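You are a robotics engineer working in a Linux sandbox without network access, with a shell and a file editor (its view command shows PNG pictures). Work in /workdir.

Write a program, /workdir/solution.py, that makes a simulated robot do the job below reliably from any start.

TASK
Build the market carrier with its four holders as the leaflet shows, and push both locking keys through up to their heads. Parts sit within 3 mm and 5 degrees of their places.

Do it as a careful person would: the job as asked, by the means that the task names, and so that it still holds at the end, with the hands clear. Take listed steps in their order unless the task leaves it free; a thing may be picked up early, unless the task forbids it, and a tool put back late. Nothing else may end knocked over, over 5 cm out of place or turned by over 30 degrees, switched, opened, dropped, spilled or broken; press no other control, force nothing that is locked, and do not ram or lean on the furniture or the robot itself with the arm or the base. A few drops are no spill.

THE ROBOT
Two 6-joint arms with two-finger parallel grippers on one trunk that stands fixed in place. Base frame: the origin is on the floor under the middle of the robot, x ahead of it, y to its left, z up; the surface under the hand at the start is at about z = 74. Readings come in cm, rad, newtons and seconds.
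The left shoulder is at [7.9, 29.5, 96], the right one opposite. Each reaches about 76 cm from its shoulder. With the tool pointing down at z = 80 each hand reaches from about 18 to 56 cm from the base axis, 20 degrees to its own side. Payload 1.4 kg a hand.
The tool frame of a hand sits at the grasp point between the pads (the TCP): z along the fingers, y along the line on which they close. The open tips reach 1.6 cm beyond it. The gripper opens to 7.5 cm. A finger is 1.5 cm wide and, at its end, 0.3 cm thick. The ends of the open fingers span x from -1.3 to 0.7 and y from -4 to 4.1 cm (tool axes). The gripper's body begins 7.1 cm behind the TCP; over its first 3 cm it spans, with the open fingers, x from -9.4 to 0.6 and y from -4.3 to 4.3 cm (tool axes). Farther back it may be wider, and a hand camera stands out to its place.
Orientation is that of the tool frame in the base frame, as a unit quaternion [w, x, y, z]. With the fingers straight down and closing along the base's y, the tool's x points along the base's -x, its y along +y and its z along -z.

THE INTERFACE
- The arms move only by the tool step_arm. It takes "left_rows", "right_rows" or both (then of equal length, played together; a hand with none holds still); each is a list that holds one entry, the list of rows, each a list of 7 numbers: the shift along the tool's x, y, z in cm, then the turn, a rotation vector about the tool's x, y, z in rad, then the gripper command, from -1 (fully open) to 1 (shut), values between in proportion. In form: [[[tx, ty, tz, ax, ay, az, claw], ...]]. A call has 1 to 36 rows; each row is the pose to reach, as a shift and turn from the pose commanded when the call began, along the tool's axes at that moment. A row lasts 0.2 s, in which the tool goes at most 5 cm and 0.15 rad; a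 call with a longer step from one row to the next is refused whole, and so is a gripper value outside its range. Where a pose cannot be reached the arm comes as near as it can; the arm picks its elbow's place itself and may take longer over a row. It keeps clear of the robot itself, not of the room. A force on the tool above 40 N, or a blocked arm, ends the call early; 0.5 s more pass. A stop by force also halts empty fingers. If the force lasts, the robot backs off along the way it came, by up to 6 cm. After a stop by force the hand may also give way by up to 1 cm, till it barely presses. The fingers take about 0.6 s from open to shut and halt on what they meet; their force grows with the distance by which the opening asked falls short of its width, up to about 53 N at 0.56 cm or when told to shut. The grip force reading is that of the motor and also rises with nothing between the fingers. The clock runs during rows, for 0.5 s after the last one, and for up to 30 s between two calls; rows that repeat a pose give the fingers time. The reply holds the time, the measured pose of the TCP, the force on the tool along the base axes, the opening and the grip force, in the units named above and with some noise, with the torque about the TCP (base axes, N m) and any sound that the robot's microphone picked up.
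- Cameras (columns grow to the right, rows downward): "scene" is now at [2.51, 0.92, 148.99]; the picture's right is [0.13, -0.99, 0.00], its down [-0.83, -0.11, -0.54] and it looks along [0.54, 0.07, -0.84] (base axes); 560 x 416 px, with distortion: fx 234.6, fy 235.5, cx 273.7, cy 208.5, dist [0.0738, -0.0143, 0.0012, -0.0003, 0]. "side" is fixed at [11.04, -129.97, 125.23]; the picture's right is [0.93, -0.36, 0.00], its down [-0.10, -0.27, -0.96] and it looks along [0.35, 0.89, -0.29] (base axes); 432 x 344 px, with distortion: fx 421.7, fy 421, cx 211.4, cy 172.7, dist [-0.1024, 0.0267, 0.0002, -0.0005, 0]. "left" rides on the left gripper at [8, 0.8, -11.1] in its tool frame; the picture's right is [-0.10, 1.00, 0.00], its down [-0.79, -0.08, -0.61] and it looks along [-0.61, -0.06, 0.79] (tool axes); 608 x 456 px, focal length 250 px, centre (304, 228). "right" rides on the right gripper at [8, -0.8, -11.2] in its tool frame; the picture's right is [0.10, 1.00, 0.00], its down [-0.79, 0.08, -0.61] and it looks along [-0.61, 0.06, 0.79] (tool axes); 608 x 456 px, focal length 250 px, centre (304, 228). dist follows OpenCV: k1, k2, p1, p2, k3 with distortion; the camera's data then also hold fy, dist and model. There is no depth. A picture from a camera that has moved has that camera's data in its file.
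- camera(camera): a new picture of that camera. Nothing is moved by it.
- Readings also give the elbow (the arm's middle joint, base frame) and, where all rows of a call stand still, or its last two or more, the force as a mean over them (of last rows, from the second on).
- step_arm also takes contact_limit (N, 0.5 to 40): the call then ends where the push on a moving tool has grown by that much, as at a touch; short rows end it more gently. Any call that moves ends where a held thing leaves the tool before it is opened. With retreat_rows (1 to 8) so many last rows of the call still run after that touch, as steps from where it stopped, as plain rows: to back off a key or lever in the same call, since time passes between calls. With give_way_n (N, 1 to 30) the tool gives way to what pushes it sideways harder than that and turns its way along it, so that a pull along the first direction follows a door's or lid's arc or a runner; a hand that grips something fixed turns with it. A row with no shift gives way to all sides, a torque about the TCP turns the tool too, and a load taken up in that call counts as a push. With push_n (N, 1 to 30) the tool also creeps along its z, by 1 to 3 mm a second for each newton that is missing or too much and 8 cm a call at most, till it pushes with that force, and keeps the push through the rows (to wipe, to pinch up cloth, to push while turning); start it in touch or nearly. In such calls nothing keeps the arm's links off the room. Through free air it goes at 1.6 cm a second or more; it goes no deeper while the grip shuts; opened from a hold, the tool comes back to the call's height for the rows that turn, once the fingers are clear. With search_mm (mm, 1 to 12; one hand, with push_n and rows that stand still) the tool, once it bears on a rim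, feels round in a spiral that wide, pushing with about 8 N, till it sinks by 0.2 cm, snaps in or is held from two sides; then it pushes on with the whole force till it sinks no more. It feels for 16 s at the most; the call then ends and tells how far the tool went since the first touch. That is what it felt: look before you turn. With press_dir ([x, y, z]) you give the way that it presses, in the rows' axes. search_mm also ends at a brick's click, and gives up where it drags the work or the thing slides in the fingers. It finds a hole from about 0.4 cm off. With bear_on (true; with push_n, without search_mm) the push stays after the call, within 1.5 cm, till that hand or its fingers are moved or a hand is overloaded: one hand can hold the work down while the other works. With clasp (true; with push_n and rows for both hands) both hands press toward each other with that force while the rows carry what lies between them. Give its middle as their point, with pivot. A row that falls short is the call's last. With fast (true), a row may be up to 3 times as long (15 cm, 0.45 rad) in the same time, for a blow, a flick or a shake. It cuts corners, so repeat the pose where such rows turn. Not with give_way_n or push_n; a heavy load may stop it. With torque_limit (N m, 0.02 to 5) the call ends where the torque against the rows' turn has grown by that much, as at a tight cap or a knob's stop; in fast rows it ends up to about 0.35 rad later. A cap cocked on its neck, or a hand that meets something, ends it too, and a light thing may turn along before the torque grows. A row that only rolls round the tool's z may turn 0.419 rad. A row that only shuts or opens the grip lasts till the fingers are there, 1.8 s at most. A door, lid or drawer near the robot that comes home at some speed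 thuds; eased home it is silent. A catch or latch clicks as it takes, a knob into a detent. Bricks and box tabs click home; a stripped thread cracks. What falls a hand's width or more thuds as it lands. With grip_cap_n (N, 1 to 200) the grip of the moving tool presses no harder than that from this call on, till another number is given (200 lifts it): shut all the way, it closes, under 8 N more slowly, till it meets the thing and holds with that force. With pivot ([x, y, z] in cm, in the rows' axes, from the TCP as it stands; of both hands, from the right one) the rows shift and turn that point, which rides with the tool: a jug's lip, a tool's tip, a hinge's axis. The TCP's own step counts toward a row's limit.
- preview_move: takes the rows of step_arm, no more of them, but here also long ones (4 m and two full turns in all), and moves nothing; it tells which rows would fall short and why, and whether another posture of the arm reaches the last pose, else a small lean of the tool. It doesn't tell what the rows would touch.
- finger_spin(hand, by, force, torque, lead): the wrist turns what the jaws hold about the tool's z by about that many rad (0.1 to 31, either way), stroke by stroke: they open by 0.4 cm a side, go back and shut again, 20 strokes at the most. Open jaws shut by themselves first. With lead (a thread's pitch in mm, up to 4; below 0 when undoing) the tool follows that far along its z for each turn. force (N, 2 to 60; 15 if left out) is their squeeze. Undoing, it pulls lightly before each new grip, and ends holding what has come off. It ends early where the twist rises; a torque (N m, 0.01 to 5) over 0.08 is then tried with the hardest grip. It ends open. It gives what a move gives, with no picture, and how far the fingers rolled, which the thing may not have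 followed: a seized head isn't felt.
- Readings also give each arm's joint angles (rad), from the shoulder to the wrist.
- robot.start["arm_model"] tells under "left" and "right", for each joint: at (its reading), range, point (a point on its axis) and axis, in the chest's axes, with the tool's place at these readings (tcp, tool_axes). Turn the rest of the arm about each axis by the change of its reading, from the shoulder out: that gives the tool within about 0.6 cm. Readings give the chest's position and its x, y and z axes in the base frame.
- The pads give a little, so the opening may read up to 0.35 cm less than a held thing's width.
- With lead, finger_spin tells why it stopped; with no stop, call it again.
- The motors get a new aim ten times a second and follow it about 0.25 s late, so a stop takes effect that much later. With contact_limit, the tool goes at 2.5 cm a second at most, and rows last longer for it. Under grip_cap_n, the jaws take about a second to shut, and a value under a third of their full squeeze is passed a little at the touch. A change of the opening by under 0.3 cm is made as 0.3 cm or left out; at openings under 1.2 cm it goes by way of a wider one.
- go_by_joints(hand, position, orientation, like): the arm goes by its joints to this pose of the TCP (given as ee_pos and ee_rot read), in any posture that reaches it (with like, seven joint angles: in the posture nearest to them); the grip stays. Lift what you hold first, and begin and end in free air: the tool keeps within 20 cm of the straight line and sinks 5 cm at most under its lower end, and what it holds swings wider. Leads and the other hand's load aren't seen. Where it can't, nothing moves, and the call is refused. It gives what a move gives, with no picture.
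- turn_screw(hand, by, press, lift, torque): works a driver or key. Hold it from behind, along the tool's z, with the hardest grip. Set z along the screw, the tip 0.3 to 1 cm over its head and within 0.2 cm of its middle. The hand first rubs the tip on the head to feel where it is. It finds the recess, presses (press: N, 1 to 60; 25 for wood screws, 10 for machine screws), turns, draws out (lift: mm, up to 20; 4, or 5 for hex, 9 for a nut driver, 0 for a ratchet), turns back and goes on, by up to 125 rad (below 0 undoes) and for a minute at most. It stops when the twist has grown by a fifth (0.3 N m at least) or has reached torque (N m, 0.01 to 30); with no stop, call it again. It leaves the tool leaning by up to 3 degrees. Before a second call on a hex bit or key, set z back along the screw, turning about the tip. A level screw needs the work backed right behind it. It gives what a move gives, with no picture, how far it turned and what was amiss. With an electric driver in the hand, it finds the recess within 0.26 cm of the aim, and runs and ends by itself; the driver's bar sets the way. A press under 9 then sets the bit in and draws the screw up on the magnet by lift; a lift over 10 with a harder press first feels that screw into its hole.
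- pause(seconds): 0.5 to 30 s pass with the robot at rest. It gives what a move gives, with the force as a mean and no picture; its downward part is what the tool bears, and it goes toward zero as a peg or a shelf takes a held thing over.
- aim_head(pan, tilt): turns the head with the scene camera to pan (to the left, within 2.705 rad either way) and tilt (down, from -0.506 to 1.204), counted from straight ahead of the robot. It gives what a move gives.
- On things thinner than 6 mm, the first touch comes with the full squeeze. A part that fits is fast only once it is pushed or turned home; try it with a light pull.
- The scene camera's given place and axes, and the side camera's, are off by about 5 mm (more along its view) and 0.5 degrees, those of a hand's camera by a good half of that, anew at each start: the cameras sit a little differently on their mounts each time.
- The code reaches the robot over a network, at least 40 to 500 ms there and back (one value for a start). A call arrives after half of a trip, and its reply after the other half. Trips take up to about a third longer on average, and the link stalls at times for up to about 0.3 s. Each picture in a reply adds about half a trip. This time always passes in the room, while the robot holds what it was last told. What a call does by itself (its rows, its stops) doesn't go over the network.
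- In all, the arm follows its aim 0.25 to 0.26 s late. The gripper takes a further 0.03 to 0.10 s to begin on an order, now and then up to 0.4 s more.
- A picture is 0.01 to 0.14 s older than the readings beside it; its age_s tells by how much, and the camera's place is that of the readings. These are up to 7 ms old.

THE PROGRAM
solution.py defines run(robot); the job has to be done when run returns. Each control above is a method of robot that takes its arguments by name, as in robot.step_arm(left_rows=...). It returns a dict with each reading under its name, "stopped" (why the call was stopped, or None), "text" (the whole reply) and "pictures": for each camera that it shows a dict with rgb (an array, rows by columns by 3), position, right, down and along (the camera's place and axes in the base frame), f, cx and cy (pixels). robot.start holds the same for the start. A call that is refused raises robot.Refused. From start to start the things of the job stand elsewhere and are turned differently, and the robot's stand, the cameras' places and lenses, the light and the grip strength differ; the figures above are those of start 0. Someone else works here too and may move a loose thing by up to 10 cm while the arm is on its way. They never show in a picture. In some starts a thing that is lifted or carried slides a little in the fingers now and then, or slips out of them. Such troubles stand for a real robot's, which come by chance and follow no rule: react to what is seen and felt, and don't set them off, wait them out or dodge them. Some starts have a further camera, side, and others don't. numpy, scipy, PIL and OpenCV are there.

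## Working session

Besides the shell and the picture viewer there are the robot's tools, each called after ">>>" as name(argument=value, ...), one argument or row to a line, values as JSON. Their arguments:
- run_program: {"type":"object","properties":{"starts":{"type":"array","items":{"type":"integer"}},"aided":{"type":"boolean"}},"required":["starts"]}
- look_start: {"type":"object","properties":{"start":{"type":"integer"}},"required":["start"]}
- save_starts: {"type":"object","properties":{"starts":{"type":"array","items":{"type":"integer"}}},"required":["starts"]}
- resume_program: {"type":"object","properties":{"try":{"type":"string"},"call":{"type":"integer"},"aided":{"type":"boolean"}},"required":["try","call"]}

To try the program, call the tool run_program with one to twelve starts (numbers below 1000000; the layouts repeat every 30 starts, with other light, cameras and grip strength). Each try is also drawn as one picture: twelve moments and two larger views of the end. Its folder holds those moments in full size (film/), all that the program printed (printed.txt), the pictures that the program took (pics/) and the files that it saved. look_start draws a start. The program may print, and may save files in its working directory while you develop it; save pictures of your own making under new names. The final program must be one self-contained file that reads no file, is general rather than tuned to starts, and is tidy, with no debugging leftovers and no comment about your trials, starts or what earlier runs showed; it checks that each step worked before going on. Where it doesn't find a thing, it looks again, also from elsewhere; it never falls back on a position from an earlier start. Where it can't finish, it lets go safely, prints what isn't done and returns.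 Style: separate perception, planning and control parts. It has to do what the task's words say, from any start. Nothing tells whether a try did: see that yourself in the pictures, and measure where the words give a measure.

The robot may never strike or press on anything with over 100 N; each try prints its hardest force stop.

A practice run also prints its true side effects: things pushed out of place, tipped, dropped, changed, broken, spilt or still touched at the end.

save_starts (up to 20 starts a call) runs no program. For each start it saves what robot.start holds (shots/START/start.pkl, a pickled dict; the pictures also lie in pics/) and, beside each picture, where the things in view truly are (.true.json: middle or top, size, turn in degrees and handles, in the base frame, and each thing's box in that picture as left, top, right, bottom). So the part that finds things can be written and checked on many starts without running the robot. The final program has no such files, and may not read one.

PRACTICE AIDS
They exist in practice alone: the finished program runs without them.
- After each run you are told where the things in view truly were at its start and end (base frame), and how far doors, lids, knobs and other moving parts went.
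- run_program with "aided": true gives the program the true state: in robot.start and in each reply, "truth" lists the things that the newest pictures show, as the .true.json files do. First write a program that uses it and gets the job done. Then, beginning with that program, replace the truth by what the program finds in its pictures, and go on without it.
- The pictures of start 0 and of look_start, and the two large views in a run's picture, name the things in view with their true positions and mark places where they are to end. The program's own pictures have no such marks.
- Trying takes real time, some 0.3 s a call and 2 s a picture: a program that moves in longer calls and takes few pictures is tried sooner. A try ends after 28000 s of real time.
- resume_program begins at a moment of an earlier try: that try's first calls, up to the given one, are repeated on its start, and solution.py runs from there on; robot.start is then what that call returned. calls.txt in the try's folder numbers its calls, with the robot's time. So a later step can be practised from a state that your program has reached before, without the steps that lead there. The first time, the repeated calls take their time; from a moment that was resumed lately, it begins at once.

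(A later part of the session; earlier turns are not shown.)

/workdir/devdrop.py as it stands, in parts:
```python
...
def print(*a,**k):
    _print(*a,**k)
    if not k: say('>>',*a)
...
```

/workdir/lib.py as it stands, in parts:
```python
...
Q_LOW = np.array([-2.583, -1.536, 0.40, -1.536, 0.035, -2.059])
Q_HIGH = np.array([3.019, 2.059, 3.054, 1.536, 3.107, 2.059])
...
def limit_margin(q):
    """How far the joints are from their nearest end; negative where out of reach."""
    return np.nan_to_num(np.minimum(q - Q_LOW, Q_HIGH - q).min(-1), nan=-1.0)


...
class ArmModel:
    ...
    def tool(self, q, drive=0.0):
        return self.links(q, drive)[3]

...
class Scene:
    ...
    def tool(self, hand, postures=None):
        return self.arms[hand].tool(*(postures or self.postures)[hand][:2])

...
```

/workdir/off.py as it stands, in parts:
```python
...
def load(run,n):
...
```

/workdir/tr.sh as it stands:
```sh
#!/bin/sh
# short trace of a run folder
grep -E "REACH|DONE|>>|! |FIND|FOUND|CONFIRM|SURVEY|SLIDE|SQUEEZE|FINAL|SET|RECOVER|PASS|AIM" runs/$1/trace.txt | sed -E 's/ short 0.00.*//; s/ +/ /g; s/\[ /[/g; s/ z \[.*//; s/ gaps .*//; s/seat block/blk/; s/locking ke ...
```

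```bash
cd /workdir && ./tr.sh 032_start34 200 | tail -50; cat src/g0_survey.py
```

```text
 FOUND [54.7 -15.1 76.4] up0.0
#490 long [50.7 -13.3 77.9] right c4.73 w4.8 [-3. -1. 2.4]
 PASS [42.6 -3.5 105.9] w0.8 c8.5 [5. 0. 3.7] ok1
#547 long [51.6 -27.1 79.3] right c0.68 w0.8 [-1.6 0. 3.7]
 AIM #552 right [49. -28. 90.] ok1
#589 cross [50.3 -31.2 78.6] right c0.96 w0.7 [2.6 0. 3. ]
>> Mishap: DROP cross [53. -10. 84.]
RECOVER #608
FIND #609 cross [53.4 -10.2 75.8]
 CONFIRM? cross [53.3 -10.1 77.8] up [-0. 0.04 1. ]
 CONFIRMED True [53.4, -10.5, 77.8] 1.0 0 [75.8, 79.8]
 FOUND [53.2 -10. 75.7] up1.0
#628 cross [55.2 -10. 79.3] right c1.09 w0.7 [-2.6 0. 3. ]
 AIM #642 right [55. -9. 85.]
 AIM #646 right [51. -1. 86.]
FIND #648 carrier floor [48.7 0.9 74. ]
 FOUND [47.4 7.2 74. ] up1.0 ok1
#682 holder [46.4 29.5 87.6] left c0.70 w0.7 [4.2 -0.7 13.2] ok1
#722 holder [47.7 43.2 87.8] left c0.60 w0.7 [4.2 0. 13.2] ok1
#757 holder [39.1 44.9 87.6] left c0.52 w0.7 [0. 3.5 13.2] ok1
SLIDE shove [-0.3 2.5 0. ]
#796 holder [79.5 36.5 76.3] left c6.14 w0.0 [-5.1 2.8 2. ]
FIND #810 holder [82.4 41.6 74. ]
 CONFIRM? holder [82.4 42.8 81.9] up [0. 0. 1.]
 AIM #826 left [73. 37. 101.]
 CONFIRMED True
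 FOUND [82.4 42.8 74. ] up1.0
#829 holder [78.4 45.4 82.4] left c6.62 w3.1 [-2.6 -3.2 8.4] SET [34.9 44.5 74. ] up1
>> Mishap: no clear path for the left arm
RECOVER #843 SET [41.2 29.9 74. ] up1
>> Mishap: no clear path for the left arm
RECOVER #843 SET [44. 32.5 74. ] up1
>> Mishap: no clear path for the left arm
RECOVER #843 SET [43. 47.6 74. ] up1
>> Mishap: no clear path for the left arm
RECOVER #843 SET [46.5 44.5 74. ] up1
>> Mishap: no clear path for the left arm
RECOVER #843 SET [56.8 31.6 74. ] up1
>> Mishap: no clear path for the left arm
RECOVER #843 SET [38.8 46.3 74. ] up1
>> Mishap: no clear path for the left arm
RECOVER #843 SET [39.6 41.4 74. ] up1
>> Mishap: no clear path for the left arm
RECOVER #843 SET [43.9 44.8 74. ] up1
>> Mishap: no clear path for the left arm
>> Not finished: no clear path for the left arm. Still to be fitted: holder, upright, upright, handle bar, key, locking key, stall card. SET [36.9 34. 74. ] up1
 ! 845 None {'heard': 'thud'}
 AIM #848 left [35. 30. 118.]
>> calls 848 t 1656.0

# ======================================================================================
# The job: moving about and getting to know the table
# ======================================================================================

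class Explorer:
    """Moves the arms through free air and looks at things."""

    def __init__(self, robot):
        self.rig = Rig(robot)
        self.scene, self.arms = self.rig.scene, self.rig.arms
        self.planner = Planner(self.scene, self.rig.lenses)
        self.stock = Stock(self.scene)
        self.floor = self.stock.floor
        self.excused = []

    def go(self, hand, q, short=0.0):
        """Take the arm on a clear path to these motor angles, or till so short of them."""
        arm = self.arms[hand]
        space = self.planner.space(hand, max(arm.gap, arm.opening))
        for margin in (2.2, 1.2, 0.6) if space.gaps(q, with_load=False)[0] > -0.5 else ():
            path = find_path(space, arm.q, q, self.planner.rng, margin)
            if path is not None:
                arm.follow(timed(space, path, short))
                return arm.keep_aim()
        self.planner.shunned[hand].append(arm.model.tool(q))
        raise Trouble(f"no clear path for the {hand} arm")

    def park(self, hand):
        if travel(self.arms[hand].q, PARKED) > 5:
            self.go(hand, PARKED)

    def park_both(self):
        """Either arm may stand in the other's way."""
        with contextlib.suppress(Trouble):
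            self.park("left")
        self.park("right")
        self.park("left")

    def look(self, camera):
        picture = self.rig.photo(camera)
        self.scene.observe(picture)
        return picture

    def look_from(self, hand, target, side, distance, around=10.0):
        """A picture of the target from about that side, or None where the camera can't get there."""
        for scatter in (0.15, 0.4):
            for q in self.planner.viewpoints(hand, np.asarray(target, float), side, distance, scatter, around=around)[:2]:
                with contextlib.suppress(Trouble):
                    self.go(hand, q)
                    return self.look(hand)
        return None

    def find_floor(self):
        for hand, arm in self.arms.items():
            arm.follow(np.linspace(arm.q, arm.q - (0, 0.4, 0, 0, 0, 0), 9)[1:])
            arm.opening = 0
        self.park_both()
        for pan, tilt in ((0, 0.95), (0.15, 0.85), (-0.15, 1.05)):
            self.rig.note(self.rig.robot.aim_head(pan=pan, tilt=tilt))
            picture = self.rig.photo("scene")
            if self.stock.find_floor(picture):
                return picture
        raise Trouble("the carrier floor is nowhere to be seen")

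    def tour(self):
        """Pictures from high above: of the floor from several sides, then of the table's ends."""
        middle, pictures = self.scene.pose(self.floor)[:3, 3], []
        for hand, side in SIDE.items():
            for offset, way, distance in [((0, 0), (-0.2, 0.3), 42), ((-5, 0), (-0.7, 0), 42), ((-10, 8), (0.2, 0.3), 40),
                                          ((-12, 32), (0.3, -0.3), 42), ((2, 36), (-0.6, -0.4), 44),
                                          ((12, 38), (-0.3, -0.1), 40), ((-4, 42), (-0.1, -0.4), 42), ((-16, 38), (0, 0), 40)]:
                target = middle + (offset[0], side * offset[1], 0)
                pictures.append(self.look_from(hand, target, (way[0], side * way[1], 1), distance, 14))
            self.park(hand)
        return [picture for picture in pictures if picture is not None]

    def survey(self):
        pictures = [self.find_floor(), *self.tour()]
        self.scene.review(pictures)
        self.stock.find_furniture(pictures)
        self.stock.take(pictures)
        self.planner.room = surroundings(self.stock.table) + [(self.stock.leaflet @ T, half) for T, half in LEAFLET.boxes]
        self.planner.unexplored = []
        for thing in self.scene.known():
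            if thing.parent is None and thing.local[2, 2] < 0.99:
                self.confirm(thing)

    def views(self, target, distance):
        """Pictures of a place from several sides, by a free hand if one is near enough."""
        hand = "left" if target[1] > 0 else "right"
        if self.scene.held(hand) is not None and abs(target[1]) < 22:
            hand = OTHER[hand]
        self.park(OTHER[hand])
        pictures = [self.look_from(hand, target, side, distance)
                    for side in ((-0.1, 0, 1), (0.15, 0.45, 1), (-0.55, 0, 1), (0.15, -0.45, 1))]
        return [picture for picture in pictures if picture is not None]

    def confirm(self, thing):
        """Whether new pictures bear out where a thing seems to have been found; if not, it is missing again."""
        pictures = self.views(apply(self.scene.pose(thing), thing.shape.middle), 30)
        shares = [p.fits[thing].share if thing in p.fits else 0.3 for p in pictures if thing in (*p.fits, *p.misses)]
        if sum(shares) <= 0.6 * len(shares):
            self.stock.reject(thing)
        return thing.known

    def search(self, places, boxes):
        """Look at one place after the other till no part is missing; they may stand anywhere in the boxes."""
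        overview, self.stock.rejected = self.look("scene"), []
        with self.planner.supposing(boxes):
            for place in places:
                missing = self.stock.missing()
                pictures = [overview, *self.views(place, 34)] if missing else []
                for _ in range(3 if missing else 0):
                    self.stock.search(pictures)
                    missing = [t for t in missing if t.known and t.parent is None and not self.confirm(t)]
                    if not missing:
                        break

    def search_table(self, near=None):
        """Search all of the table for what is missing, first near this place or near things of its kind."""
        missing = self.stock.missing()
        if missing:
            if near is None:
                near = np.mean([self.scene.pose(t)[:3, 3] for t in self.scene.known(missing[0].shape) or [self.floor]], 0)
            places = [np.r_[self.stock.table + (x, y), TABLE_TOP] for y in (42, 21, 0, -21, -42) for x in (-24, -6, 12)]
            self.search(sorted(places, key=lambda place: np.linalg.norm(place - near)),
                        [span(14, 110, -70, 70, 60, TABLE_TOP + max(t.shape.high[2] for t in missing))])
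        if self.stock.missing():
            raise Trouble(f"a {self.stock.missing()[0].name} can't be found")

    def find_base(self, base):
        """Look for the floor or the rack, which take along what is on them. Returns a picture of it."""
        hand = next(hand for hand in SIDE if self.scene.held(hand) is None)
        for camera in ("scene", *SIDE):
            self.scene.loosen(base, lying(4.0, 0.2))
            if base in self.look(camera).fits:
                break
        self.park_both()
        self.scene.loosen(base, lying(0.5, 0.03))
        picture = self.look_from(hand, self.scene.pose(base)[:3, 3], (-0.4, 0, 1), 38) or self.look("scene")
        if base not in picture.fits:
            base.missed = 1
            raise Trouble(f"the {base.name} can't be found")
        return picture

    def find_again(self, *things):
        """Look for things that are not where they were."""
        lost = []
        for thing in things:
            thing.missed = 0
            if thing.shape in (FLOOR, RACK):
                self.find_base(thing)
            elif thing.parent is not self.stock.rack or thing in self.find_base(thing.parent).misses:
                lost.append(thing)
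        places = [apply(self.scene.pose(thing), thing.shape.middle) for thing in lost]
        boxes = [span(x - 15, x + 15, y - 15, y + 15, 60, z + thing.shape.middle[2]) for thing, (x, y, z) in zip(lost, places)]
        for thing in lost:
            thing.local = None
        if lost:
            self.search(places, boxes)
            self.search_table(places[0])

    def heed(self, *pictures):
        """Find the things on the table that these pictures miss. Returns whether the arms had to look for any."""
        lost = {t: self.scene.pose(t) for t in self.scene.known() if t.parent is None and t not in self.excused
                and any(t in p.misses for p in pictures) and not any(t in p.fits for p in pictures)}
        self.find_again(*lost)
        self.excused += [t for t, T in lost.items() if mismatch(t.shape, self.scene.pose(t), T) < 0.7]
        return bool(lost)
```

```bash
cd /workdir && cat src/e0_collision.py; cat off.py; cat dev.py
```

```text
# ======================================================================================
# Planning: clearances and paths
# ======================================================================================

class Obstacles:
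    """Oriented boxes, and the gaps that moving spheres keep from them."""

    def __init__(self, boxes):
        self.to_box = inverse(np.array([T for T, _ in boxes])).astype(np.float32)
        self.half = np.array([half for _, half in boxes], np.float32)

    def gaps(self, T, spheres, reach=4.0):
        """Least gap, at most reach, of spheres that ride on each of the poses T (n, 4, 4)."""
        T, spheres = T.astype(np.float32), spheres.astype(np.float32)
        middle = (spheres[:, :3].min(0) + spheres[:, :3].max(0)) / 2
        extent = (np.linalg.norm(spheres[:, :3] - middle, axis=1) + spheres[:, 3]).max()
        local = np.abs(apply(self.to_box, apply(T, middle)))
        box, at = np.nonzero(np.linalg.norm(np.maximum(local - self.half[:, None], 0), axis=2) < extent + reach)
        out = np.full(len(T), reach)
        for i in range(0, len(box), 2000):
            b, a = box[i:i + 2000], at[i:i + 2000]
            rel = self.to_box[b] @ T[a]
            over = np.abs(rel[:, :3, :3] @ spheres[:, :3].T + rel[:, :3, 3:]) - self.half[b][:, :, None]
            gap = np.sqrt((np.maximum(over, 0) ** 2).sum(1)) + np.minimum(over.max(1), 0) - spheres[:, 3]
            np.minimum.at(out, a, gap.min(1))
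        return out


def grown(spheres, by):
    return spheres + (0, 0, 0, by)


class Space:
    """The room that one arm has to move in, with its fingers' gap and what it carries."""

    PALM_MARGIN, LIMB_MARGIN, ROBOT_MARGIN = 0.4, 0.8, 0.5

    def __init__(self, model, boxes, robot_boxes, gap, load=None):
        self.model = model
        self.things = Obstacles(boxes)
        self.robot, self.trunk = Obstacles(robot_boxes), Obstacles(TRUNK)
        hand = hand_spheres(gap)
        self.fingers = hand[:2 * len(FINGER)]
        self.fingers[self.fingers[:, 2] < -4, 3] += self.PALM_MARGIN / 2
        self.load = load

    def hand_gaps(self, tools, reach=4.0):
        """Gaps of the hand alone at tool poses (n, 4, 4)."""
        return np.minimum(self.things.gaps(tools, self.fingers, reach),
                          self.things.gaps(tools, grown(PALM, self.PALM_MARGIN), reach))

    def body_gaps(self, links, reach=4.0):
        """Gaps of the arm's limbs to the things, and of the whole arm to the robot."""
        gaps = [self.things.gaps(T, grown(s, self.LIMB_MARGIN), reach) for T, s in zip(links, LIMB_SPHERES)]
        outer = LIMB_SPHERES[1:] + [np.vstack([PALM, self.fingers[::4]])]
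        gaps += [self.robot.gaps(T, grown(s, self.ROBOT_MARGIN), reach) for T, s in zip(links[1:], outer)]
        own_arm = Obstacles(LIMB_BOXES[0])
        gaps.append(own_arm.gaps(inverse(links[0]) @ links[3], grown(outer[-1], 0.5), reach))
        return np.min(gaps, 0)

    def gaps(self, q, reach=4.0, with_load=True):
        """Least gap of arm, hand and load at motor angles (n, 6); negative where out of reach.

        The robot keeps the hand off its trunk by where the motors have it, so that counts too.
        """
        q = np.atleast_2d(q)
        out = np.full(len(q), -1.0)
        valid = limit_margin(q) > 0
        if valid.any():
            links = self.model.links(q[valid])
            gaps = [self.hand_gaps(links[3], reach), self.body_gaps(links, reach),
                    self.trunk.gaps(link_poses(self.model.side, q[valid])[3], grown(np.vstack([PALM, self.fingers]), 0.6), reach)]
            if with_load and self.load is not None:
                gaps += [self.things.gaps(links[3], self.load, reach), self.robot.gaps(links[3], self.load, reach)]
                gaps += [Obstacles(b).gaps(inverse(T) @ links[3], self.load, reach)
                         for T, b in zip(links[:2], LIMB_BOXES)]
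            out[valid] = np.min(gaps, 0)
        return out


def between(a, b, step):
    return np.linspace(a, b, int(travel(a, b) / step) + 2)


def find_path(space, start, goal, rng, margin, tries=300):
    """Postures from start to goal joined by clear straight joint moves, or None.

    The gap asked for grows from what either end has up to the margin.
    """
    end_gaps = np.minimum(space.gaps(np.array([start, goal])), margin) - 0.15

    def clear_part(a, b):
        q = between(a, b, 1.6)
        wanted = np.minimum(margin, np.minimum(end_gaps[0] + 0.12 * travel(start, q),
                                               end_gaps[1] + 0.12 * travel(goal, q)))
        bad = np.flatnonzero((space.gaps(q, margin + 0.1) < wanted) | (limit_margin(q) <= 0))
        bad = bad[bad > 0]
        return (q[bad[0] - 1], False) if len(bad) else (b, True)

    def grow(tree, target, limit):
        near = int(np.argmin(travel(np.array([q for q, _ in tree]), target)))
        origin = tree[near][0]
        aim = origin + (target - origin) * min(1.0, limit / max(travel(origin, target), 1e-6))
        reached, whole = clear_part(origin, aim)
        if whole or travel(origin, reached) > 1.0:
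            tree.append((reached, near))
            return reached, whole
        return None, False

    def branch(tree):
        out, i = [], len(tree) - 1
        while i is not None:
            out.append(tree[i][0])
            i = tree[i][1]
        return out

    if clear_part(start, goal)[1]:
        return [start, goal]
    trees = [(start, None)], [(goal, None)]
    for tree, end in zip(trees, (start, goal)):
        above = space.model.solve(np.array([shift(z=height) for height in range(4, 24, 4)]) @ space.model.tool(end))
        for q in above:
            if limit_margin(q) < 0.05 or not grow(tree, q, np.inf)[1]:
                break
    raised = np.array([0, -0.3, -0.1, -0.1, 0, 0])
    for n in range(tries):
        a, b = trees[n % 2], trees[1 - n % 2]
        middle = start + (goal - start) * rng.uniform(-0.1, 1.1) + raised
        target = np.clip(middle + rng.normal(size=6) * (0.25 + n / 300), Q_LOW + 0.05, Q_HIGH - 0.05)
        new, _ = grow(a, target, 22.0)
        if new is not None and grow(b, new, np.inf)[1]:
            path = branch(trees[0])[::-1] + branch(trees[1])[1:]
            break
    else:
        return None
    for _ in range(30):
        i, j = np.sort(rng.integers(0, len(path) - 1, 2))
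        a = path[i] + (path[i + 1] - path[i]) * rng.uniform()
        b = path[j] + (path[j + 1] - path[j]) * rng.uniform()
        if j > i and clear_part(a, b)[1]:
            path = path[:i + 1] + [a, b] + path[j + 1:]
    short = [path[0]]
    while len(path) > 1:
        k = next((k for k in range(len(path) - 1, 1, -1) if clear_part(path[0], path[k])[1]), 1)
        path = path[k:]
        short.append(path[0])
    return short


# offline: a Builder from a snapshot
import sys,glob,pickle,importlib,cat
open('/workdir/lib.py','w').write(cat.source())
from lib import *
import lib
np.set_printoptions(suppress=True,linewidth=200,precision=2)
class R:
    class Refused(Exception): pass
    def __init__(s): s.start=pickle.load(open('/workdir/shots/2/start.pkl','rb'))
def load(run,n):
    d=pickle.load(open((glob.glob('/workdir/runs/%s/s%04d.pkl'%(run,n))+glob.glob('/workdir/runs/%s*/s%04d.pkl'%(run,n)))[0],'rb'))
    x=Builder(R()); sc=x.scene; th=lambda i:i if i is None or i in SIDE else sc.things[i]
    for h,a in x.arms.items():
        v=dict(d['arms'][h]); vars(a.friction).update(v.pop('fr')); vars(a).update(v); sc.arms[h].nominal_seat,sc.arms[h].errors=d['models'][h]
    sc.head,sc.covariance,sc.postures=d['head'],d['cov'],x.rig.postures()
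    for t,(p,l) in zip(sc.things,d['things']): t.parent,t.local=th(p),l
    x.stock.table,x.stock.leaflet=d['table'],d['leaflet']; sc.furniture=[(LEAFLET,d['leaflet'],.3)]
    x.planner.room=surroundings(d['table'])+moved_boxes(d['leaflet'],LEAFLET.boxes); x.planner.unexplored=[]
    x.seats=leaflet_seats(np.sign(sc.pose(x.floor)[0,1]))
    for s,(t,short) in zip(x.seats,d['seats']): s.thing,s.short=th(t),short
    return x
def listing(x):
    for t in x.scene.known(): print(t.name,x.scene.pose(t)[:3,3].round(1),getattr(t.parent,'name',t.parent))
import json,os
def pics_of(run):
    d=glob.glob('/workdir/runs/%s*'%run)[0]; L=pickle.load(open(d+'/log.pkl','rb'))
    ns=[int(l.split()[0]) for l in open(d+'/calls.txt') if l.split()[-1]=='camera']
    fs=[f for f in sorted(glob.glob(d+'/pics/*.png'),key=lambda f:int(os.path.basename(f).split('_')[0])) if not os.path.basename(f).startswith('000')]
    for n,f in zip(ns,fs):
        cam=f[:-4].split('_')[-1]; j=f[:-4]+'.json'
        if os.path.exists(j): data=json.load(open(j)); pics_of.last[cam]=data
        else: data=pics_of.last[cam]
        post={h:[(l[3],l[4],l[6]) for l in L if l[1]==h and l[0]<=n][-1] for h in SIDE}
        yield n,(lambda cam=cam,data=data,f=f,post=post:Picture(cam,dict(data,rgb=cv2.imread(f)[:,:,::-1]),post))
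pics_of.last={}
def fresh(run,snapn):
    x=load(run,snapn); sc=x.scene
    for t in sc.things: t.local=t.parent=None
    for m in sc.arms.values(): m.errors[:]=0
    sc.head[:]=0; sc.covariance=np.diag(sc.SPREAD**2); sc.furniture=[]; x.stock.table=None
    return x
def overlay(sc,pic,s=1):
    im=cv2.resize(pic.rgb[:,:,::-1],None,fx=s,fy=s,interpolation=cv2.INTER_CUBIC); im=np.uint8(255*(im/255)**.75); scr=sc.screens(pic)
    for t in sc.known():
        for u in sc.sight(pic,t,scr).traced(EYE)[0]: cv2.circle(im,tuple(np.int32(((u+.5)*s-.5)*16)),14,(0,255,0) if t in pic.fits else (255,0,255),-1,cv2.LINE_AA,4)
    return im
def pics2(run,x,lo=0,hi=10**9):
    """pictures with postures from their own json (and the log, where there is one)"""
    d=glob.glob('/workdir/runs/%s*'%run)[0]; L=pickle.load(open(d+'/log.pkl','rb')) if os.path.exists(d+'/log.pkl') else []
    ns=[int(l.split()[0]) for l in open(d+'/calls.txt') if l.split()[-1]=='camera']
    fs=[f for f in sorted(glob.glob(d+'/pics/*.png'),key=lambda f:int(os.path.basename(f).split('_')[0])) if not os.path.basename(f).startswith('000')]
    last={c:json.load(open(d+'/pics/000_%s.json'%c)) for c in('scene','left','right')}; out=[]
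    for n,f in zip(ns,fs):
        cam=f[:-4].split('_')[-1]; j=f[:-4]+'.json'
        if os.path.exists(j): last[cam]=json.load(open(j))
        if not lo<=n<=hi: continue
        post={h:([(PARKED,np.zeros(6),0)]+[(l[3],l[4],l[6]) for l in L if l[1]==h and l[0]<=n])[-1] for h in SIDE}
        p=Picture(cam,dict(last[cam],rgb=cv2.imread(f)[:,:,::-1].copy()),post); p.n=n
        if cam in SIDE: post[cam]=(joint_angles(SIDE[cam],p.given@inverse(x.scene.arms[cam].nominal_seat)),*post[cam][1:])
        out.append(p)
    return out
import pickle,time,traceback,os,base64,zlib
np.set_printoptions(suppress=True,linewidth=200,precision=2)
LOG=[]; NP=[0]; CUR={}
class Spy:
    def __init__(s,r): s.r=r; s.start=r.start; s.Refused=r.Refused; s.truth=r.start.get('truth'); s.t=0; s.n=0
    def __getattr__(s,k):
        def f(**kw):
            rep=getattr(s.r,k)(**kw); s.n+=1
            if rep.get('truth'): s.truth=rep['truth']
            s.t=rep.get('t',s.t)
            if k=='go_by_joints': say('  AIM #%d'%s.n,kw['hand'],np.round(kw['position'],0))
            if k in('step_arm','go_by_joints'):
                extra={a:b for a,b in rep.items() if not a.startswith(('left_','right_','chest','head')) and 'allow a turn' not in a and 'stops so far' not in a and a not in('t','text','pictures','truth','stopped')}
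                if extra or rep['stopped']: say('    !',s.n,rep['stopped'],extra)
            return rep
        return f
def say(*a):
    with open('trace.txt','a') as f: print(*a,file=f)
def overlay(sc,pic,name):
    s=2; im=cv2.resize(pic.rgb[:,:,::-1],None,fx=s,fy=s,interpolation=cv2.INTER_CUBIC); im=np.uint8(255*(im/255)**.75); scr=sc.screens(pic)
    for t in sc.known():
        si=sc.sight(pic,t,scr)
        for u in si.traced(EYE)[0]: cv2.circle(im,tuple(np.int32(((u+.5)*s-.5)*16)),14,(0,255,0) if t in pic.fits else (255,0,255),-1,cv2.LINE_AA,4)
    cv2.imwrite(name,im,[cv2.IMWRITE_JPEG_QUALITY,80])
def hook(cls,name,before=None,after=None):
    f=getattr(cls,name)
    def g(s,*a,**k):
        if before: before(s,*a,**k)
        r=f(s,*a,**k)
        if after: after(s,r,*a,**k)
        return r
    setattr(cls,name,g)
def fmt(T):
    v=to_vector(T); return '[%.1f %.1f %.1f|%.1f %.1f %.1f]'%(*v[:3]*10,*np.degrees(v[3:]))
def state(x,tag,force=False):
    if 'seat' not in CUR: return say('    %s #%d'%(tag,x.rig.robot.n))
    h,seat=CUR['hold'],CUR['seat']; arm=x.arms[h.hand]
    if not h.thing.known: return
    say('    %s #%d'%(tag,x.rig.robot.n),fmt(x.offset(h.thing,seat)),'sway%s'%((x.seat_pose(seat)-x.planned_pose(seat))[:3,3]@x.planned_pose(seat)[:3,:3]*10).round(1) if seat.bearers else '','F%s'%arm.force.round() if force else '')
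def a_look(x,pic,cam):
    if x.planner.unexplored: return
    NP[0]+=1
    if cam!='scene' or pic.misses: overlay(x.scene,pic,'o%03d.jpg'%NP[0])
    pass; th=x.scene.held('left') or x.scene.held('right') or (CUR['hold'].thing if 'hold' in CUR else None)
    g=lambda t:'%d/%d'%(pic.fits[t].hits,pic.fits[t].count) if t in pic.fits else 'MISS' if t in pic.misses else '-'
    state(x,'o%d%s %s fl %s'%(NP[0],cam[0],g(th) if th else '',g(x.floor))+''.join(' !'+t.name.split()[-1][:3]+'*'*int(t.missed) for t in pic.misses))
def b_reach(x,hold):
    CUR.pop('seat',None); CUR['hold']=hold; T=hold.tool(x.scene.pose(hold.thing))
    say('REACH #%d t%.0f'%(x.rig.robot.n,x.rig.robot.t),hold.thing.name,T[:3,3].round(1),hold.hand,'c%.2f w%.1f'%(hold.cost,hold.width),apply(hold.grasp,PAD_MIDDLE).round(1),'z',T[:3,2].round(1))
def a_reach(x,r,hold): say('    at',fmt(shift(*-PAD_MIDDLE)@inverse(hold.tool(x.scene.pose(hold.thing)))@x.arms[hold.hand].tool()@shift(*PAD_MIDDLE)))
def a_pick(x,r,hold): say('    held',fmt(inverse(shift(*PAD_MIDDLE))@hold.thing.local@hold.grasp@shift(*PAD_MIDDLE)),'gap',x.arms[hold.hand].gap)
def b_insert(x,hold,seat): CUR.update(hold=hold,seat=seat,tries=0); say('  INSERT',seat.place[:3,3].round(1),'z',(x.seat_pose(seat)@hold.grasp)[:3,2].round(1))
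def truth_of(x,thing):
    m=apply(x.scene.pose(thing),thing.shape.middle); c=[t for t in x.rig.robot.truth or [] if np.linalg.norm(m-t['centre'])<2.5 and t['name'].split()[-1]==thing.name.split()[-1]]
    return (c[0]['centre'],c[0]['yaw'],c[0]['tilt'],c[0]['foot_top_z']) if c else ()
def a_insert(x,r,hold,seat): say('  DONE',hold.thing.name,'tries',CUR['tries'],'short %.2f'%seat.short,*truth_of(x,hold.thing)); CUR.pop('seat')
def b_go_in(x,*a): CUR['tries']+=1; say('   try',CUR['tries'])
def a_play(arm,r,*a,**k): LOG.append((arm.rig.robot.n,arm.hand,arm.command,arm.q,arm.way,arm.force,arm.gap,getattr(arm.rig.scene.held(arm.hand),'name',None)))
def snap(x):
    sc=x.scene; ix=lambda t:t if t is None or t in SIDE else sc.things.index(t)
    return dict(arms={h:dict({k:v for k,v in vars(a).items() if k not in('rig','friction')},fr=vars(a.friction)) for h,a in x.arms.items()},
        models={h:(m.nominal_seat,m.errors) for h,m in sc.arms.items()},head=sc.head,cov=sc.covariance,things=[(ix(t.parent),t.local) for t in sc.things],
        table=x.stock.table,leaflet=x.stock.leaflet,seats=[(ix(s.thing),s.short) for s in x.seats],n=x.rig.robot.n)
def save(x):
    if x.hold is None and x.seats and x.rig.robot.n!=CUR.get('saved'): CUR['saved']=x.rig.robot.n; pickle.dump(snap(x),open('s%04d.pkl'%x.rig.robot.n,'wb'))
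def restore(robot,d):
    spy=Spy(robot); spy.start=dict(robot.start,pictures={h:robot.camera(camera=h)['pictures'][h] for h in SIDE}); spy.n=d['n']+2
    if 'left_ee_pos' not in spy.start: spy.start.update({k:v for k,v in robot.pause(seconds=.5).items() if k!='pictures'}); spy.n+=1
    x=Builder(spy); sc=x.scene; th=lambda i:i if i is None or i in SIDE else sc.things[i]
    for h,a in x.arms.items():
        v=dict(d['arms'][h]); vars(a.friction).update(v.pop('fr')); vars(a).update(v); sc.arms[h].nominal_seat,sc.arms[h].errors=d['models'][h]
    sc.head,sc.covariance,sc.postures=d['head'],d['cov'],x.rig.postures()
    for t,(p,l) in zip(sc.things,d['things']): t.parent,t.local=th(p),l
    x.stock.table,x.stock.leaflet=d['table'],d['leaflet']; sc.furniture=[(LEAFLET,d['leaflet'],.3)]
    x.planner.room=surroundings(d['table'])+moved_boxes(d['leaflet'],LEAFLET.boxes); x.planner.unexplored=[]
    x.seats=leaflet_seats(np.sign(sc.pose(x.floor)[0,1]))
    for s,(t,short) in zip(x.seats,d['seats']): s.thing,s.short=th(t),short
    return x
hook(Explorer,'look',after=a_look); hook(Handler,'reach',b_reach,a_reach); hook(Handler,'pick',after=a_pick); hook(Fitter,'insert',b_insert,a_insert); hook(Fitter,'go_in',b_go_in)
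hook(Fitter,'work_in',lambda x,*a:state(x,'start'),lambda x,r,*a:state(x,'worked %s'%r,True)); hook(Arm,'play',after=a_play)
hook(Handler,'set_down',lambda x,h,s:say('  SET',s[:3,3].round(1),'up%.0f'%s[2,2])); hook(Handler,'slide_floor',lambda x,g:say('SLIDE',g[:3,3].round(1)))
hook(Fitter,'squeeze_home',lambda x,s:say('SQUEEZE short %.2f'%s.short),lambda x,r,s:say('  DONE squeeze short %.2f'%s.short,'gaps',[round(l[6],2) for l in LOG[-6:]],*truth_of(x,s.thing)))
hook(Explorer,'find_again',lambda x,*ts:[say('FIND #%d'%x.rig.robot.n,t.name,x.scene.pose(t)[:3,3].round(1)) for t in ts],lambda x,r,*ts:[say('  FOUND',x.scene.pose(t)[:3,3].round(1),'up%.1f'%x.scene.pose(t)[2,2]) for t in ts])
hook(Explorer,'confirm',lambda x,t:say('  CONFIRM?',t.name,apply(x.scene.pose(t),t.shape.middle).round(1),'up',x.scene.pose(t)[2,:3]),lambda x,r,t:say('  CONFIRMED',r,*(truth_of(x,t) if r else ())))
def a_survey(x,r):
    out=[]
    for t in x.rig.robot.start.get('truth') or []:
        d=min([np.linalg.norm(apply(x.scene.pose(k),k.shape.middle)-t['centre']) for k in x.scene.known() if k.name.split()[-1]==t['name'].split()[-1]]+[99])
        if d>.8: out.append('%s %.1f'%(t['name'],d))
    say('SURVEY #%d missing'%x.rig.robot.n,[t.name for t in x.stock.missing()],'off',out,'least seen',sorted((t.seen,t.name[-5:]) for t in x.scene.known())[:2])
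hook(Explorer,'survey',after=a_survey)
hook(Handler,'pass_on',lambda x,a,T,b:say('  PASS',apply(T,a.thing.shape.middle).round(1),'w%.1f c%.1f'%(b.width,b.cost),apply(b.grasp,PAD_MIDDLE).round(1)),lambda x,r,a,T,b:a_pick(x,r,b))
hook(Handler,'shove',lambda x,h,w:say('SLIDE shove',w.round(1)))
hook(Builder,'recover',lambda x:(CUR.pop('seat',None),say('RECOVER #%d'%x.rig.robot.n)))
hook(Builder,'misplaced',after=lambda x,r:say('FINAL',[NAMES[s.shape] for s in r],*[NAMES[s.shape].split()[-1][:3]+fmt(inverse(x.planned_pose(s))@x.scene.pose(s.thing)) for s in x.seats[12:]]))
for m in ('fill','draw_in','finish'): hook(Builder,m,lambda x,*a:save(x))
_print=print
def print(*a,**k):
    _print(*a,**k)
    if not k: say('>>',*a)
_run=run
def run(robot):
    spy=Spy(robot)
    try: _run(spy)
    finally: pickle.dump(LOG,open('log.pkl','wb')); print('calls',spy.n,'t',spy.t)
```

```bash
cd /workdir && ls runs/032_start34/s08*; grep -n -A30 "REACH #829" runs/032_start34/trace.txt | cut -c1-170 | head -24; tail -12 runs/032_start34/trace.txt | cut -c1-170; cat > q8.py <<'E'
from off import *
x=load('032_start34',829) if glob.glob('runs/032_start34/s0829.pkl') else None
L=pickle.load(open('runs/032_start34/log.pkl','rb'))
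for l in L:
    if l[0]>=829: print(l[0],l[1],l[3].round(2),'m%.2f'%limit_margin(l[3]),l[6],l[7],x.scene.arms[l[1]].tool(l[3])[:3,3].round(1))
print(Q_LOW,Q_HIGH)
E
python3 q8.py
```

```text
runs/032_start34/s0829.pkl
517:REACH #829 t1607 holder [78.4 45.4 82.4] left c6.62 w3.1 [-2.6 -3.2  8.4] z [ 1.   0.  -0.3]
518-    o350s 70/85 fl 79/87 #831
519-    o351l 72/80 fl - #833
520-    o352s 57/67 fl 78/87 #834
521-    o353l 84/105 fl - #836
522-    o354s 60/72 fl 78/87 #837
523-    at [-1.5 -0.2 0.5|0.1 0.1 -0.2]
524-    o355l 120/176 fl - #843
525-    held [7.9 -0.8 0.3|-0.1 33.6 1.4] gap 2.99
526-  SET [34.9 44.5 74. ] up1
527->> Mishap: no clear path for the left arm
528-RECOVER #843
529-  SET [41.2 29.9 74. ] up1
530->> Mishap: no clear path for the left arm
531-RECOVER #843
532-  SET [44.  32.5 74. ] up1
533->> Mishap: no clear path for the left arm
534-RECOVER #843
535-  SET [43.  47.6 74. ] up1
536->> Mishap: no clear path for the left arm
537-RECOVER #843
538-  SET [46.5 44.5 74. ] up1
539->> Mishap: no clear path for the left arm
540-RECOVER #843
>> Mishap: no clear path for the left arm
RECOVER #843
  SET [39.6 41.4 74. ] up1
>> Mishap: no clear path for the left arm
RECOVER #843
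  SET [43.9 44.8 74. ] up1
>> Mishap: no clear path for the left arm
>> Not finished: no clear path for the left arm. Still to be fitted: holder, upright, upright, handle bar, locking key, locking key, stall card.
  SET [36.9 34.  74. ] up1
    ! 845 None {'heard': 'thud'}
  AIM #848 left [ 35.  30. 118.]
>> calls 848 t 1656.0
830 left [-0.   -0.6   1.9   0.7   1.56  0.  ] m0.84 0.0 None [ 34.7  30.5 116.5]
832 left [-0.28  1.02  1.16 -0.37  1.3  -0.14] m0.76 4.66 None [74.3 45.8 90.9]
835 left [-0.27  1.22  1.06 -0.47  1.29 -0.14] m0.66 4.66 None [75.5 45.2 83.2]
838 left [-0.27  1.22  1.05 -0.46  1.27 -0.15] m0.65 4.66 None [75.7 45.1 83.5]
839 left [-0.27  1.23  1.04 -0.44  1.27 -0.14] m0.64 4.66 None [75.7 45.  83.3]
840 left [-0.26  1.42  0.66 -0.26  1.29 -0.14] m0.26 4.66 None [78.6 45.  82.6]
841 left [-0.26  1.42  0.66 -0.26  1.29 -0.13] m0.26 2.98 None [78.6 45.  82.6]
842 left [-0.25  1.34  0.68 -0.19  1.3  -0.14] m0.28 2.99 holder [78.5 45.  85.9]
844 left [-0.2   0.89  0.95  0.02  1.37 -0.11] m0.55 2.98 holder [ 74.5  40.8 100.5]
845 left [-0.2   0.88  0.95  0.02  1.37 -0.11] m0.55 4.98 holder [ 74.4  40.8 101. ]
846 left [-0.2   0.88  0.95  0.02  1.37 -0.1 ] m0.55 0.0 holder [ 74.4  40.8 101. ]
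847 left [ 0.01 -0.61  1.89  0.67  1.58  0.  ] m0.86 0.0 holder [ 34.8  30.5 117.4]
[-2.58 -1.54  0.4  -1.54  0.04 -2.06] [3.02 2.06 3.05 1.54 3.11 2.06]
```

```bash
cd /workdir && cat src/f0_arm.py; sed -n 1,80p src/b_arm.py
```

```text
# ======================================================================================
# Control: driving the arms
# ======================================================================================

class Trouble(Exception):
    """A move or a step did not work out; the message says which."""


def read_pose(reply, hand):
    w, x, y, z = reply[hand + "_ee_rot"]
    return pose(Rotation.from_quat([x, y, z, w]).as_matrix(), reply[hand + "_ee_pos"])


class Friction:
    """How far each joint comes to rest short of its command, learned from the moves so far."""

    def __init__(self):
        self.weights = 1e-3 * np.array([(5.5, 0, 0), (4, 2, 0), (10, 1, -0.7), (14, 0, 0), (15, 0, 0), (13, 0, 0)])
        self.covariance = np.tile(np.diag(np.array([5e-3, 1e-3, 0.7e-3]) ** 2), (6, 1, 1))

    @staticmethod
    def features(q, way):
        torques = gravity_torques(q)
        return np.stack([way, way * np.abs(torques), torques], -1)

    def lag(self, q, way):
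        return (self.features(q, way) * self.weights).sum(-1)

    def learn(self, q, way, lag):
        features = self.features(q, way) * (np.abs(way) > 0.95)[:, None]
        reach = np.einsum("jab,jb->ja", self.covariance, features)
        gain = reach / ((reach * features).sum(1) + 4.5e-3 ** 2)[:, None]
        self.weights += gain * np.clip(lag - self.lag(q, way), -0.015, 0.015)[:, None]
        self.covariance -= gain[:, :, None] * reach[:, None]


class Arm:
    """One arm. It is commanded in motor angles, which go to the robot as rows of tool poses.

    The joints are springs with friction, so each command leads the posture that it is meant to give.
    """

    STIFFNESS = np.array([80.0, 80.0, 80.0, 20.0, 20.0, 20.0])
    SUBSETS = np.array(list(itertools.product((0.0, 1.0), repeat=6)))

    def __init__(self, rig, hand, reply):
        self.rig, self.hand, self.side = rig, hand, SIDE[hand]
        self.aim = read_pose(reply, hand)
        self.q, self.drive, self.way = joint_angles(self.side, self.aim), np.zeros(6), np.zeros(6)
        self.friction = Friction()
        self.read(reply)
        self.opening, self.was_stopped = self.gap, False

    def read(self, reply):
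        self.reading = read_pose(reply, self.hand)
        q = joint_angles(self.side, self.reading)
        self.drive = np.clip(self.drive + np.where(np.abs(q - self.q) > 0.0015, (q - self.q) / 0.0025, 0), -1, 1)
        self.q, self.gap = q, reply[self.hand + "_finger_gap"]
        self.force = np.array(reply[self.hand + "_contact_force"])
        self.readings = list(reply[self.hand + "_joint angles"])

    @property
    def model(self):
        return self.rig.scene.arms[self.hand]

    @property
    def command(self):
        return joint_angles(self.side, self.aim)

    def tool(self):
        return self.model.tool(self.q, self.drive)

    def jacobian(self, q, point):
        """Shift of a point that rides on the tool, and the tool's turn (rows), for each joint (columns)."""
        return adjoint(shift(*-point)) @ self.model.twists(q)

    def flexure(self, q, point, force):
        """How far the commands have to lead for the tool to exert this force at the point."""
        return self.jacobian(q, point)[:3].T @ force / 100 / self.STIFFNESS

    def load_flexure(self, q):
        load = self.rig.scene.held(self.hand)
        if load is None:
            return np.zeros(6)
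        return self.flexure(q, apply(self.model.tool(q) @ load.local, load.shape.middle), UP * load.shape.weight)

    def lag(self, q, way):
        return self.friction.lag(q, way) + self.load_flexure(q)

    def play(self, postures, **options):
        """Command these motor angles, one to a row."""
        poses = [self.aim]
        for T in link_poses(self.side, np.clip(postures, Q_LOW + 0.01, Q_HIGH - 0.01))[3]:
            distance, angle = separation(poses[-1], T)
            count = int(max(distance / 4.8, angle / 0.145)) + 1
            poses += list(blend(poses[-1], T, np.arange(1, count + 1) / count))
        claw = np.clip(1 - 2 * self.opening / FULL_GAP, -1, 1)
        for first in range(1, len(poses), 36):
            batch = np.array(poses[first:first + 36])
            rows = np.c_[to_vector(inverse(self.aim) @ batch), np.full(len(batch), claw)]
            try:
                reply = self.rig.robot.step_arm(**{self.hand + "_rows": [rows.tolist()]}, **options)
            except self.rig.robot.Refused as refusal:
                raise Trouble(f"a move of the {self.hand} arm was refused: {refusal}") from refusal
            self.aim = batch[-1]
            self.rig.note(reply)
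            if reply["stopped"] or any("out of reach" in key for key in reply):
                self.aim, self.way, self.was_stopped = self.reading, np.zeros(6), True
                raise Trouble(f"the {self.hand} arm " + ("was stopped" if reply["stopped"] else "fell short"))

    def commands(self, postures):
        """Commands that take the joints through these motor angles, and the way that each goes last."""
        rest, way, out = self.q, self.way, []
        surplus = np.clip(self.command - rest - self.lag(rest, way), -0.008, 0.008) * np.abs(way)
        for q in postures:
            step = np.where(np.abs(q - rest) > 0.0012, q - rest, 0)
            surplus = surplus * (step * way >= 0) * np.exp(-np.abs(step) / 0.1)
            rest, way = rest + step, np.where(step, np.sign(step), way)
            out.append(rest + self.lag(rest, way) + surplus)
        return np.array(out), way

    def follow(self, postures, **options):
        """Pass through these motor angles and come to rest."""
        start = self.q
        commands, self.way = self.commands(postures)
        self.play(np.vstack([commands, commands[-1:]]), **options)
        if len(postures) > 3 and self.rig.scene.held(self.hand) is None:
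            moving = np.abs(postures[-1] - postures[-3]) > 0.005
            self.friction.learn(self.q, self.way * moving * (travel(start, self.q) > 10), self.command - self.q)

    def postures(self, tools):
        """Motor angles for a run of tool poses, with the joints' play taken up as they go."""
        q = self.model.solve(tools, self.drive)
        if limit_margin(q).min() < 0:
            raise Trouble(f"a pose is out of the {self.hand} arm's reach")
        steps = np.diff(np.vstack([self.q, q]), axis=0) / 0.0025
        drives = list(itertools.accumulate(steps, lambda drive, step: np.clip(drive + step, -1, 1), initial=self.drive))
        return self.model.solve(tools, np.array(drives[1:]))

    def glide(self, *stops, step=0.6, **options):
        """Take the tool on straight lines through these poses."""
        self.follow(self.postures(lines([self.tool(), *stops], step)), **options)

    def bear(self, tools, points, forces):
        """Take the tool through these poses while it exerts the forces at the points."""
        postures = self.postures(tools)
        commands, self.way = self.commands(postures)
        commands += [self.flexure(*row) for row in zip(postures, points, forces)]
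        self.play(np.vstack([commands, commands[-1:]]))

    def settle(self, target, point, tolerance=0.1, lever=3.0, rounds=5, plumb=0.4):
        """Nudge the joints till the tool is at the target, above all at the point.

        A miss in height counts by the factor plumb, and a turn like a shift at the lever's end.
        A joint that breaks loose jumps a little, so each round moves only those that promise a gain.
        """
        weights = np.array([1, 1, plumb, lever, lever, lever])
        for _ in range(rounds):
            miss = weights * to_vector(shift(*-point) @ target @ inverse(self.tool()) @ shift(*point))
            if np.linalg.norm(miss) < tolerance:
                break
            rows = weights[:, None] * self.jacobian(self.q, point)
            parts = rows * self.SUBSETS[:, None]
            steps = np.linalg.solve(parts.transpose(0, 2, 1) @ parts + 2 * np.eye(6), (miss @ parts)[..., None])[..., 0]
            scatter = self.SUBSETS * 0.002 * np.linalg.norm(rows, axis=0)
            best = np.argmin(((miss - steps @ rows.T) ** 2).sum(1) + (scatter ** 2).sum(1))
            if best == 0:
                break
            step = steps[best]
            back = (step * self.way <= 0) & (self.SUBSETS[best] > 0)
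            self.way = np.where(back, np.sign(step), self.way)
            goal = np.where(back, self.q + self.lag(self.q, self.way), self.command)
            self.play([goal + step - self.model.errors[ArmModel.PLAY] * back * (self.way - self.drive)] * 2)

    def relax(self):
        """Stay as it is, without bearing on anything."""
        self.way = np.zeros(6)
        self.play([self.q + self.lag(self.q, self.way)] * 2)

    def keep_aim(self):
        """Set the robot's commanded pose outright where it has parted from the aim. The hand has to be in free air.

        That happens at a stop, and without a word where the robot keeps a row clear of its own body.
        """
        if self.was_stopped or np.abs(self.command - self.q - self.lag(self.q, self.way)).max() > 0.022:
            aim = link_poses(self.side, np.clip(self.q + self.lag(self.q, np.zeros(6)), Q_LOW + 0.01, Q_HIGH - 0.01))[3]
            x, y, z, w = Rotation.from_matrix(aim[:3, :3]).as_quat()
            with contextlib.suppress(self.rig.robot.Refused):
                self.rig.note(self.rig.robot.go_by_joints(hand=self.hand, position=aim[:3, 3].tolist(),
                                                          orientation=[w, x, y, z], like=self.readings))
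                self.aim, self.way, self.was_stopped = aim, np.zeros(6), False

    def set_opening(self, opening, **options):
        self.opening = opening
        self.play([self.command] * 4, **options)


class Rig:
    """The robot, and what its cameras have told about the scene."""

    def __init__(self, robot):
        self.robot = robot
        start = robot.start
        self.arms = {hand: Arm(self, hand, start) for hand in SIDE}
        self.lenses = {hand: Picture(hand, start["pictures"][hand], None) for hand in SIDE}
        seats = {hand: inverse(arm.reading) @ self.lenses[hand].given for hand, arm in self.arms.items()}
        self.scene = Scene(seats, self.postures())

    def postures(self):
        return {hand: (arm.q, arm.drive, arm.gap) for hand, arm in self.arms.items()}

    def note(self, reply=None):
        for arm in self.arms.values():
            if reply is not None:
                arm.read(reply)
        self.scene.moved(self.postures())

    def photo(self, camera):
        return Picture(camera, self.robot.camera(camera=camera)["pictures"][camera], self.postures())
# ======================================================================================
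# The arm's model
# ======================================================================================

SIDE = {"left": 1, "right": -1}
OTHER = {"left": "right", "right": "left"}
Q_LOW = np.array([-2.583, -1.536, 0.40, -1.536, 0.035, -2.059])
Q_HIGH = np.array([3.019, 2.059, 3.054, 1.536, 3.107, 2.059])
FULL_GAP = 7.5


def link_poses(side, q):
    """Nominal poses of upper arm, forearm, wrist and tool for joint angles (..., 6)."""
    q = np.asarray(q, float)
    upper = turn(2, -side * q[..., 0], (6, 30 * side, 96)) @ turn(1, q[..., 1], (2, 0, 0))
    fore = upper @ turn(1, q[..., 2], (0, 0, 26.4))
    wrist = fore @ turn(1, q[..., 3], (-6, 0, 24.5))
    tool = (wrist @ turn(0, -side * (q[..., 4] - np.pi / 2), (0, 0, 7.4))
            @ turn(2, -side * q[..., 5]) @ shift(4.4, 0, 16.65))
    return upper, fore, wrist, tool


def joint_angles(side, T):
    """Nominal joint angles for tool poses (..., 4, 4); NaN where out of reach."""
    w = apply(T, (-4.4, 0, -16.65)) - (6, 30 * side, 96)
    azimuth = np.arctan2(w[..., 1], w[..., 0])
    local = turn(2, -azimuth) @ T
    pitch = (np.arctan2(local[..., 0, 2], local[..., 2, 2]) + 0.5) % (2 * np.pi) - 0.5
    swing = np.arcsin(np.clip(-local[..., 1, 2], -1, 1))
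    out = np.hypot(w[..., 0], w[..., 1]) - 2 - 7.4 * np.sin(pitch)
    up = w[..., 2] - 7.4 * np.cos(pitch)
    a, b, crank = 26.4, np.hypot(24.5, 6), np.arctan2(6, 24.5)
    cosine = (out ** 2 + up ** 2 - a * a - b * b) / (2 * a * b)
    bend = np.arccos(np.where(np.abs(cosine) <= 1.03, np.clip(cosine, -1, 1), np.nan))
    shoulder = np.arctan2(out, up) - np.arctan2(b * np.sin(bend), a + b * np.cos(bend))
    rest = turn(0, -swing) @ turn(1, -pitch) @ local
    roll = np.arctan2(rest[..., 1, 0], rest[..., 0, 0])
    return np.stack([-side * azimuth, shoulder, bend + crank, pitch - shoulder - bend - crank,
                     np.pi / 2 - side * swing, -side * roll], -1)


def limit_margin(q):
    """How far the joints are from their nearest end; negative where out of reach."""
    return np.nan_to_num(np.minimum(q - Q_LOW, Q_HIGH - q).min(-1), nan=-1.0)


LEVERS = np.array([55.0, 55.0, 45.0, 28.0, 22.0, 14.0])


def travel(a, b):
    """About how far (cm) the hand's outermost points go between two postures."""
    return np.linalg.norm((np.asarray(b) - a) * LEVERS, axis=-1)


def gravity_torques(q):
    """Approximate torques (N m) that the arm's weight puts on its joints."""
    pitch = q[..., 1] + q[..., 2] + q[..., 3]
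    swing = q[..., 4] - np.pi / 2
    wrist = (0.95 + 0.45 * np.cos(swing)) * np.sin(pitch)
    elbow = wrist + 4.6 * np.sin(q[..., 1] + q[..., 2] - 0.27)
    shoulder = elbow + 8.0 * np.sin(q[..., 1])
    zero = np.zeros_like(pitch)
    return np.stack([zero, shoulder, elbow, wrist, 0.45 * np.sin(swing) * np.cos(pitch), zero], -1)


def joint_twists(side, q):
    """The tool's nominal motion in the base frame (rows) for each joint (columns)."""
    upper, fore, wrist, tool = link_poses(side, q)
    foot, centre = np.broadcast_to(shift(6, 30 * side), upper.shape), wrist @ shift(z=7.4)
    points = np.stack([T[..., :3, 3] for T in (foot, upper, fore, wrist, centre, centre)], -1)
    axes = np.stack([-side * foot[..., :3, 2], *[upper[..., :3, 1]] * 3, -side * wrist[..., :3, 0], -side * tool[..., :3, 2]], -1)
    return np.concatenate([np.cross(points, axes, axis=-2), axes], -2)


class ArmModel:
    """Where an arm truly is for given motor angles.

    The errors are a shift and turn of the whole arm, the joints' zeros, their sag under load,
    their play, the camera's seat on the hand, and a small rest that drifts with the posture.
    The first acts through the joints, by MOST_BEND at the most, and so fades near full stretch.
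```

```bash
cd /workdir && ./tr.sh 032_start30 170 | sed -n '/long/,$p' | head -70; cat drop.py
```

```text
#391 long [56.9 -25.9 79.1] right c2.38 w0.8 [1.6 0. 3.7]
>> Mishap: DROP long [57. -24. 82.]
RECOVER #411
FIND #412 long [57. -24. 76.2]
 CONFIRM? long [57.5 -21.1 75.7] up [-0.01 -0.81 0.59]
 CONFIRMED True
 FOUND [57.4 -23. 74.3] up0.6
#431 long [63.9 -20.1 76.8] right c6.26 w0.8 [7. 0. 3.7] SET [33.7 -1.1 74. ] up1
#463 long [33.6 -3.4 78.1] right c1.88 w0.8 [-1.6 0. 3.7] ok1
#503 long [52.8 -33.9 79.2] right c0.72 w0.8 [-1.6 0. 3.7]
>> Mishap: DROP long [55. -23. 87.]
RECOVER #521
FIND #522 long [54.5 -23. 78.9]
 CONFIRM? long [52.7 -22.5 76.7] up [0.04 1. -0.05]
 CONFIRMED True
 FOUND [53.6 -24.8 76.8] up-0.1
#541 long [49.3 -23.8 78.3] right c3.74 w4.8 [-3. -0.9 2.4]
 PASS [39.7 6.9 99.6] w0.8 c7.9 [7. 0. 3.7] ok1
>> Mishap: a long stands askew
RECOVER #600
#603 long [57.2 -8.9 79. ] right c2.18 w0.8 [-1.6 0. 3.7] ok1
#636 long [53.4 -29.7 79.2] right c0.67 w0.8 [-1.6 0. 3.7]
>> Mishap: DROP long [52. -18. 86.]
RECOVER #654
FIND #655 long [51.7 -17.7 79.6]
 CONFIRM? long [51.1 -16.3 79.7] up [-0.2 0.86 0.48]
 CONFIRMED True
 FOUND [52.8 -17.6 78.6] up0.5
>> Mishap: a long stands askew
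RECOVER #675
>> Mishap: the long's seat is out of reach
RECOVER #676
>> Mishap: the long's seat is out of reach
RECOVER #677
>> Mishap: the long's seat is out of reach
RECOVER #678
>> Mishap: the long's seat is out of reach
RECOVER #679
>> Mishap: the long's seat is out of reach
RECOVER #680
>> Mishap: the long's seat is out of reach
RECOVER #681
>> Mishap: the long's seat is out of reach
>> Not finished: the long's seat is out of reach. Still to be fitted: long divider, long divider, cross divider, holder, holder, holder, holder, upright, upright, handle 
>> calls 682 t 1313.4

DROP={LONG:.5,CROSS:.6,HOLDER:.2,BLOCK:.12,UPRIGHT:.4,BAR:.3,KEY:.3,CARD:0}
_follow=Arm.follow; DROPPED=[]
def follow(arm,postures,**k):
    if CUR.get('drop')==arm.hand:
        del CUR['drop']; n=min(CUR['rng'].integers(4,11),len(postures))
        commands,arm.way=arm.commands(postures[:n]); arm.play(commands); th=arm.rig.scene.held(arm.hand); DROPPED.append(th)
        at=apply(arm.rig.scene.pose(th),th.shape.middle).round()
        arm.set_opening(min(arm.gap+2,7.5)); arm.set_opening(0); raise Trouble('DROP %s %s'%(th.name,at))
    return _follow(arm,postures,**k)
Arm.follow=follow
def b_carry(x,hold,target):
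    rng=CUR.setdefault('rng',np.random.default_rng(int(x.rig.robot.start['pictures']['left']['rgb'].sum())))
    if hold.thing not in DROPPED and rng.uniform()<DROP[hold.thing.shape]: CUR['drop']=hold.hand
hook(Handler,'carry',b_carry)
```

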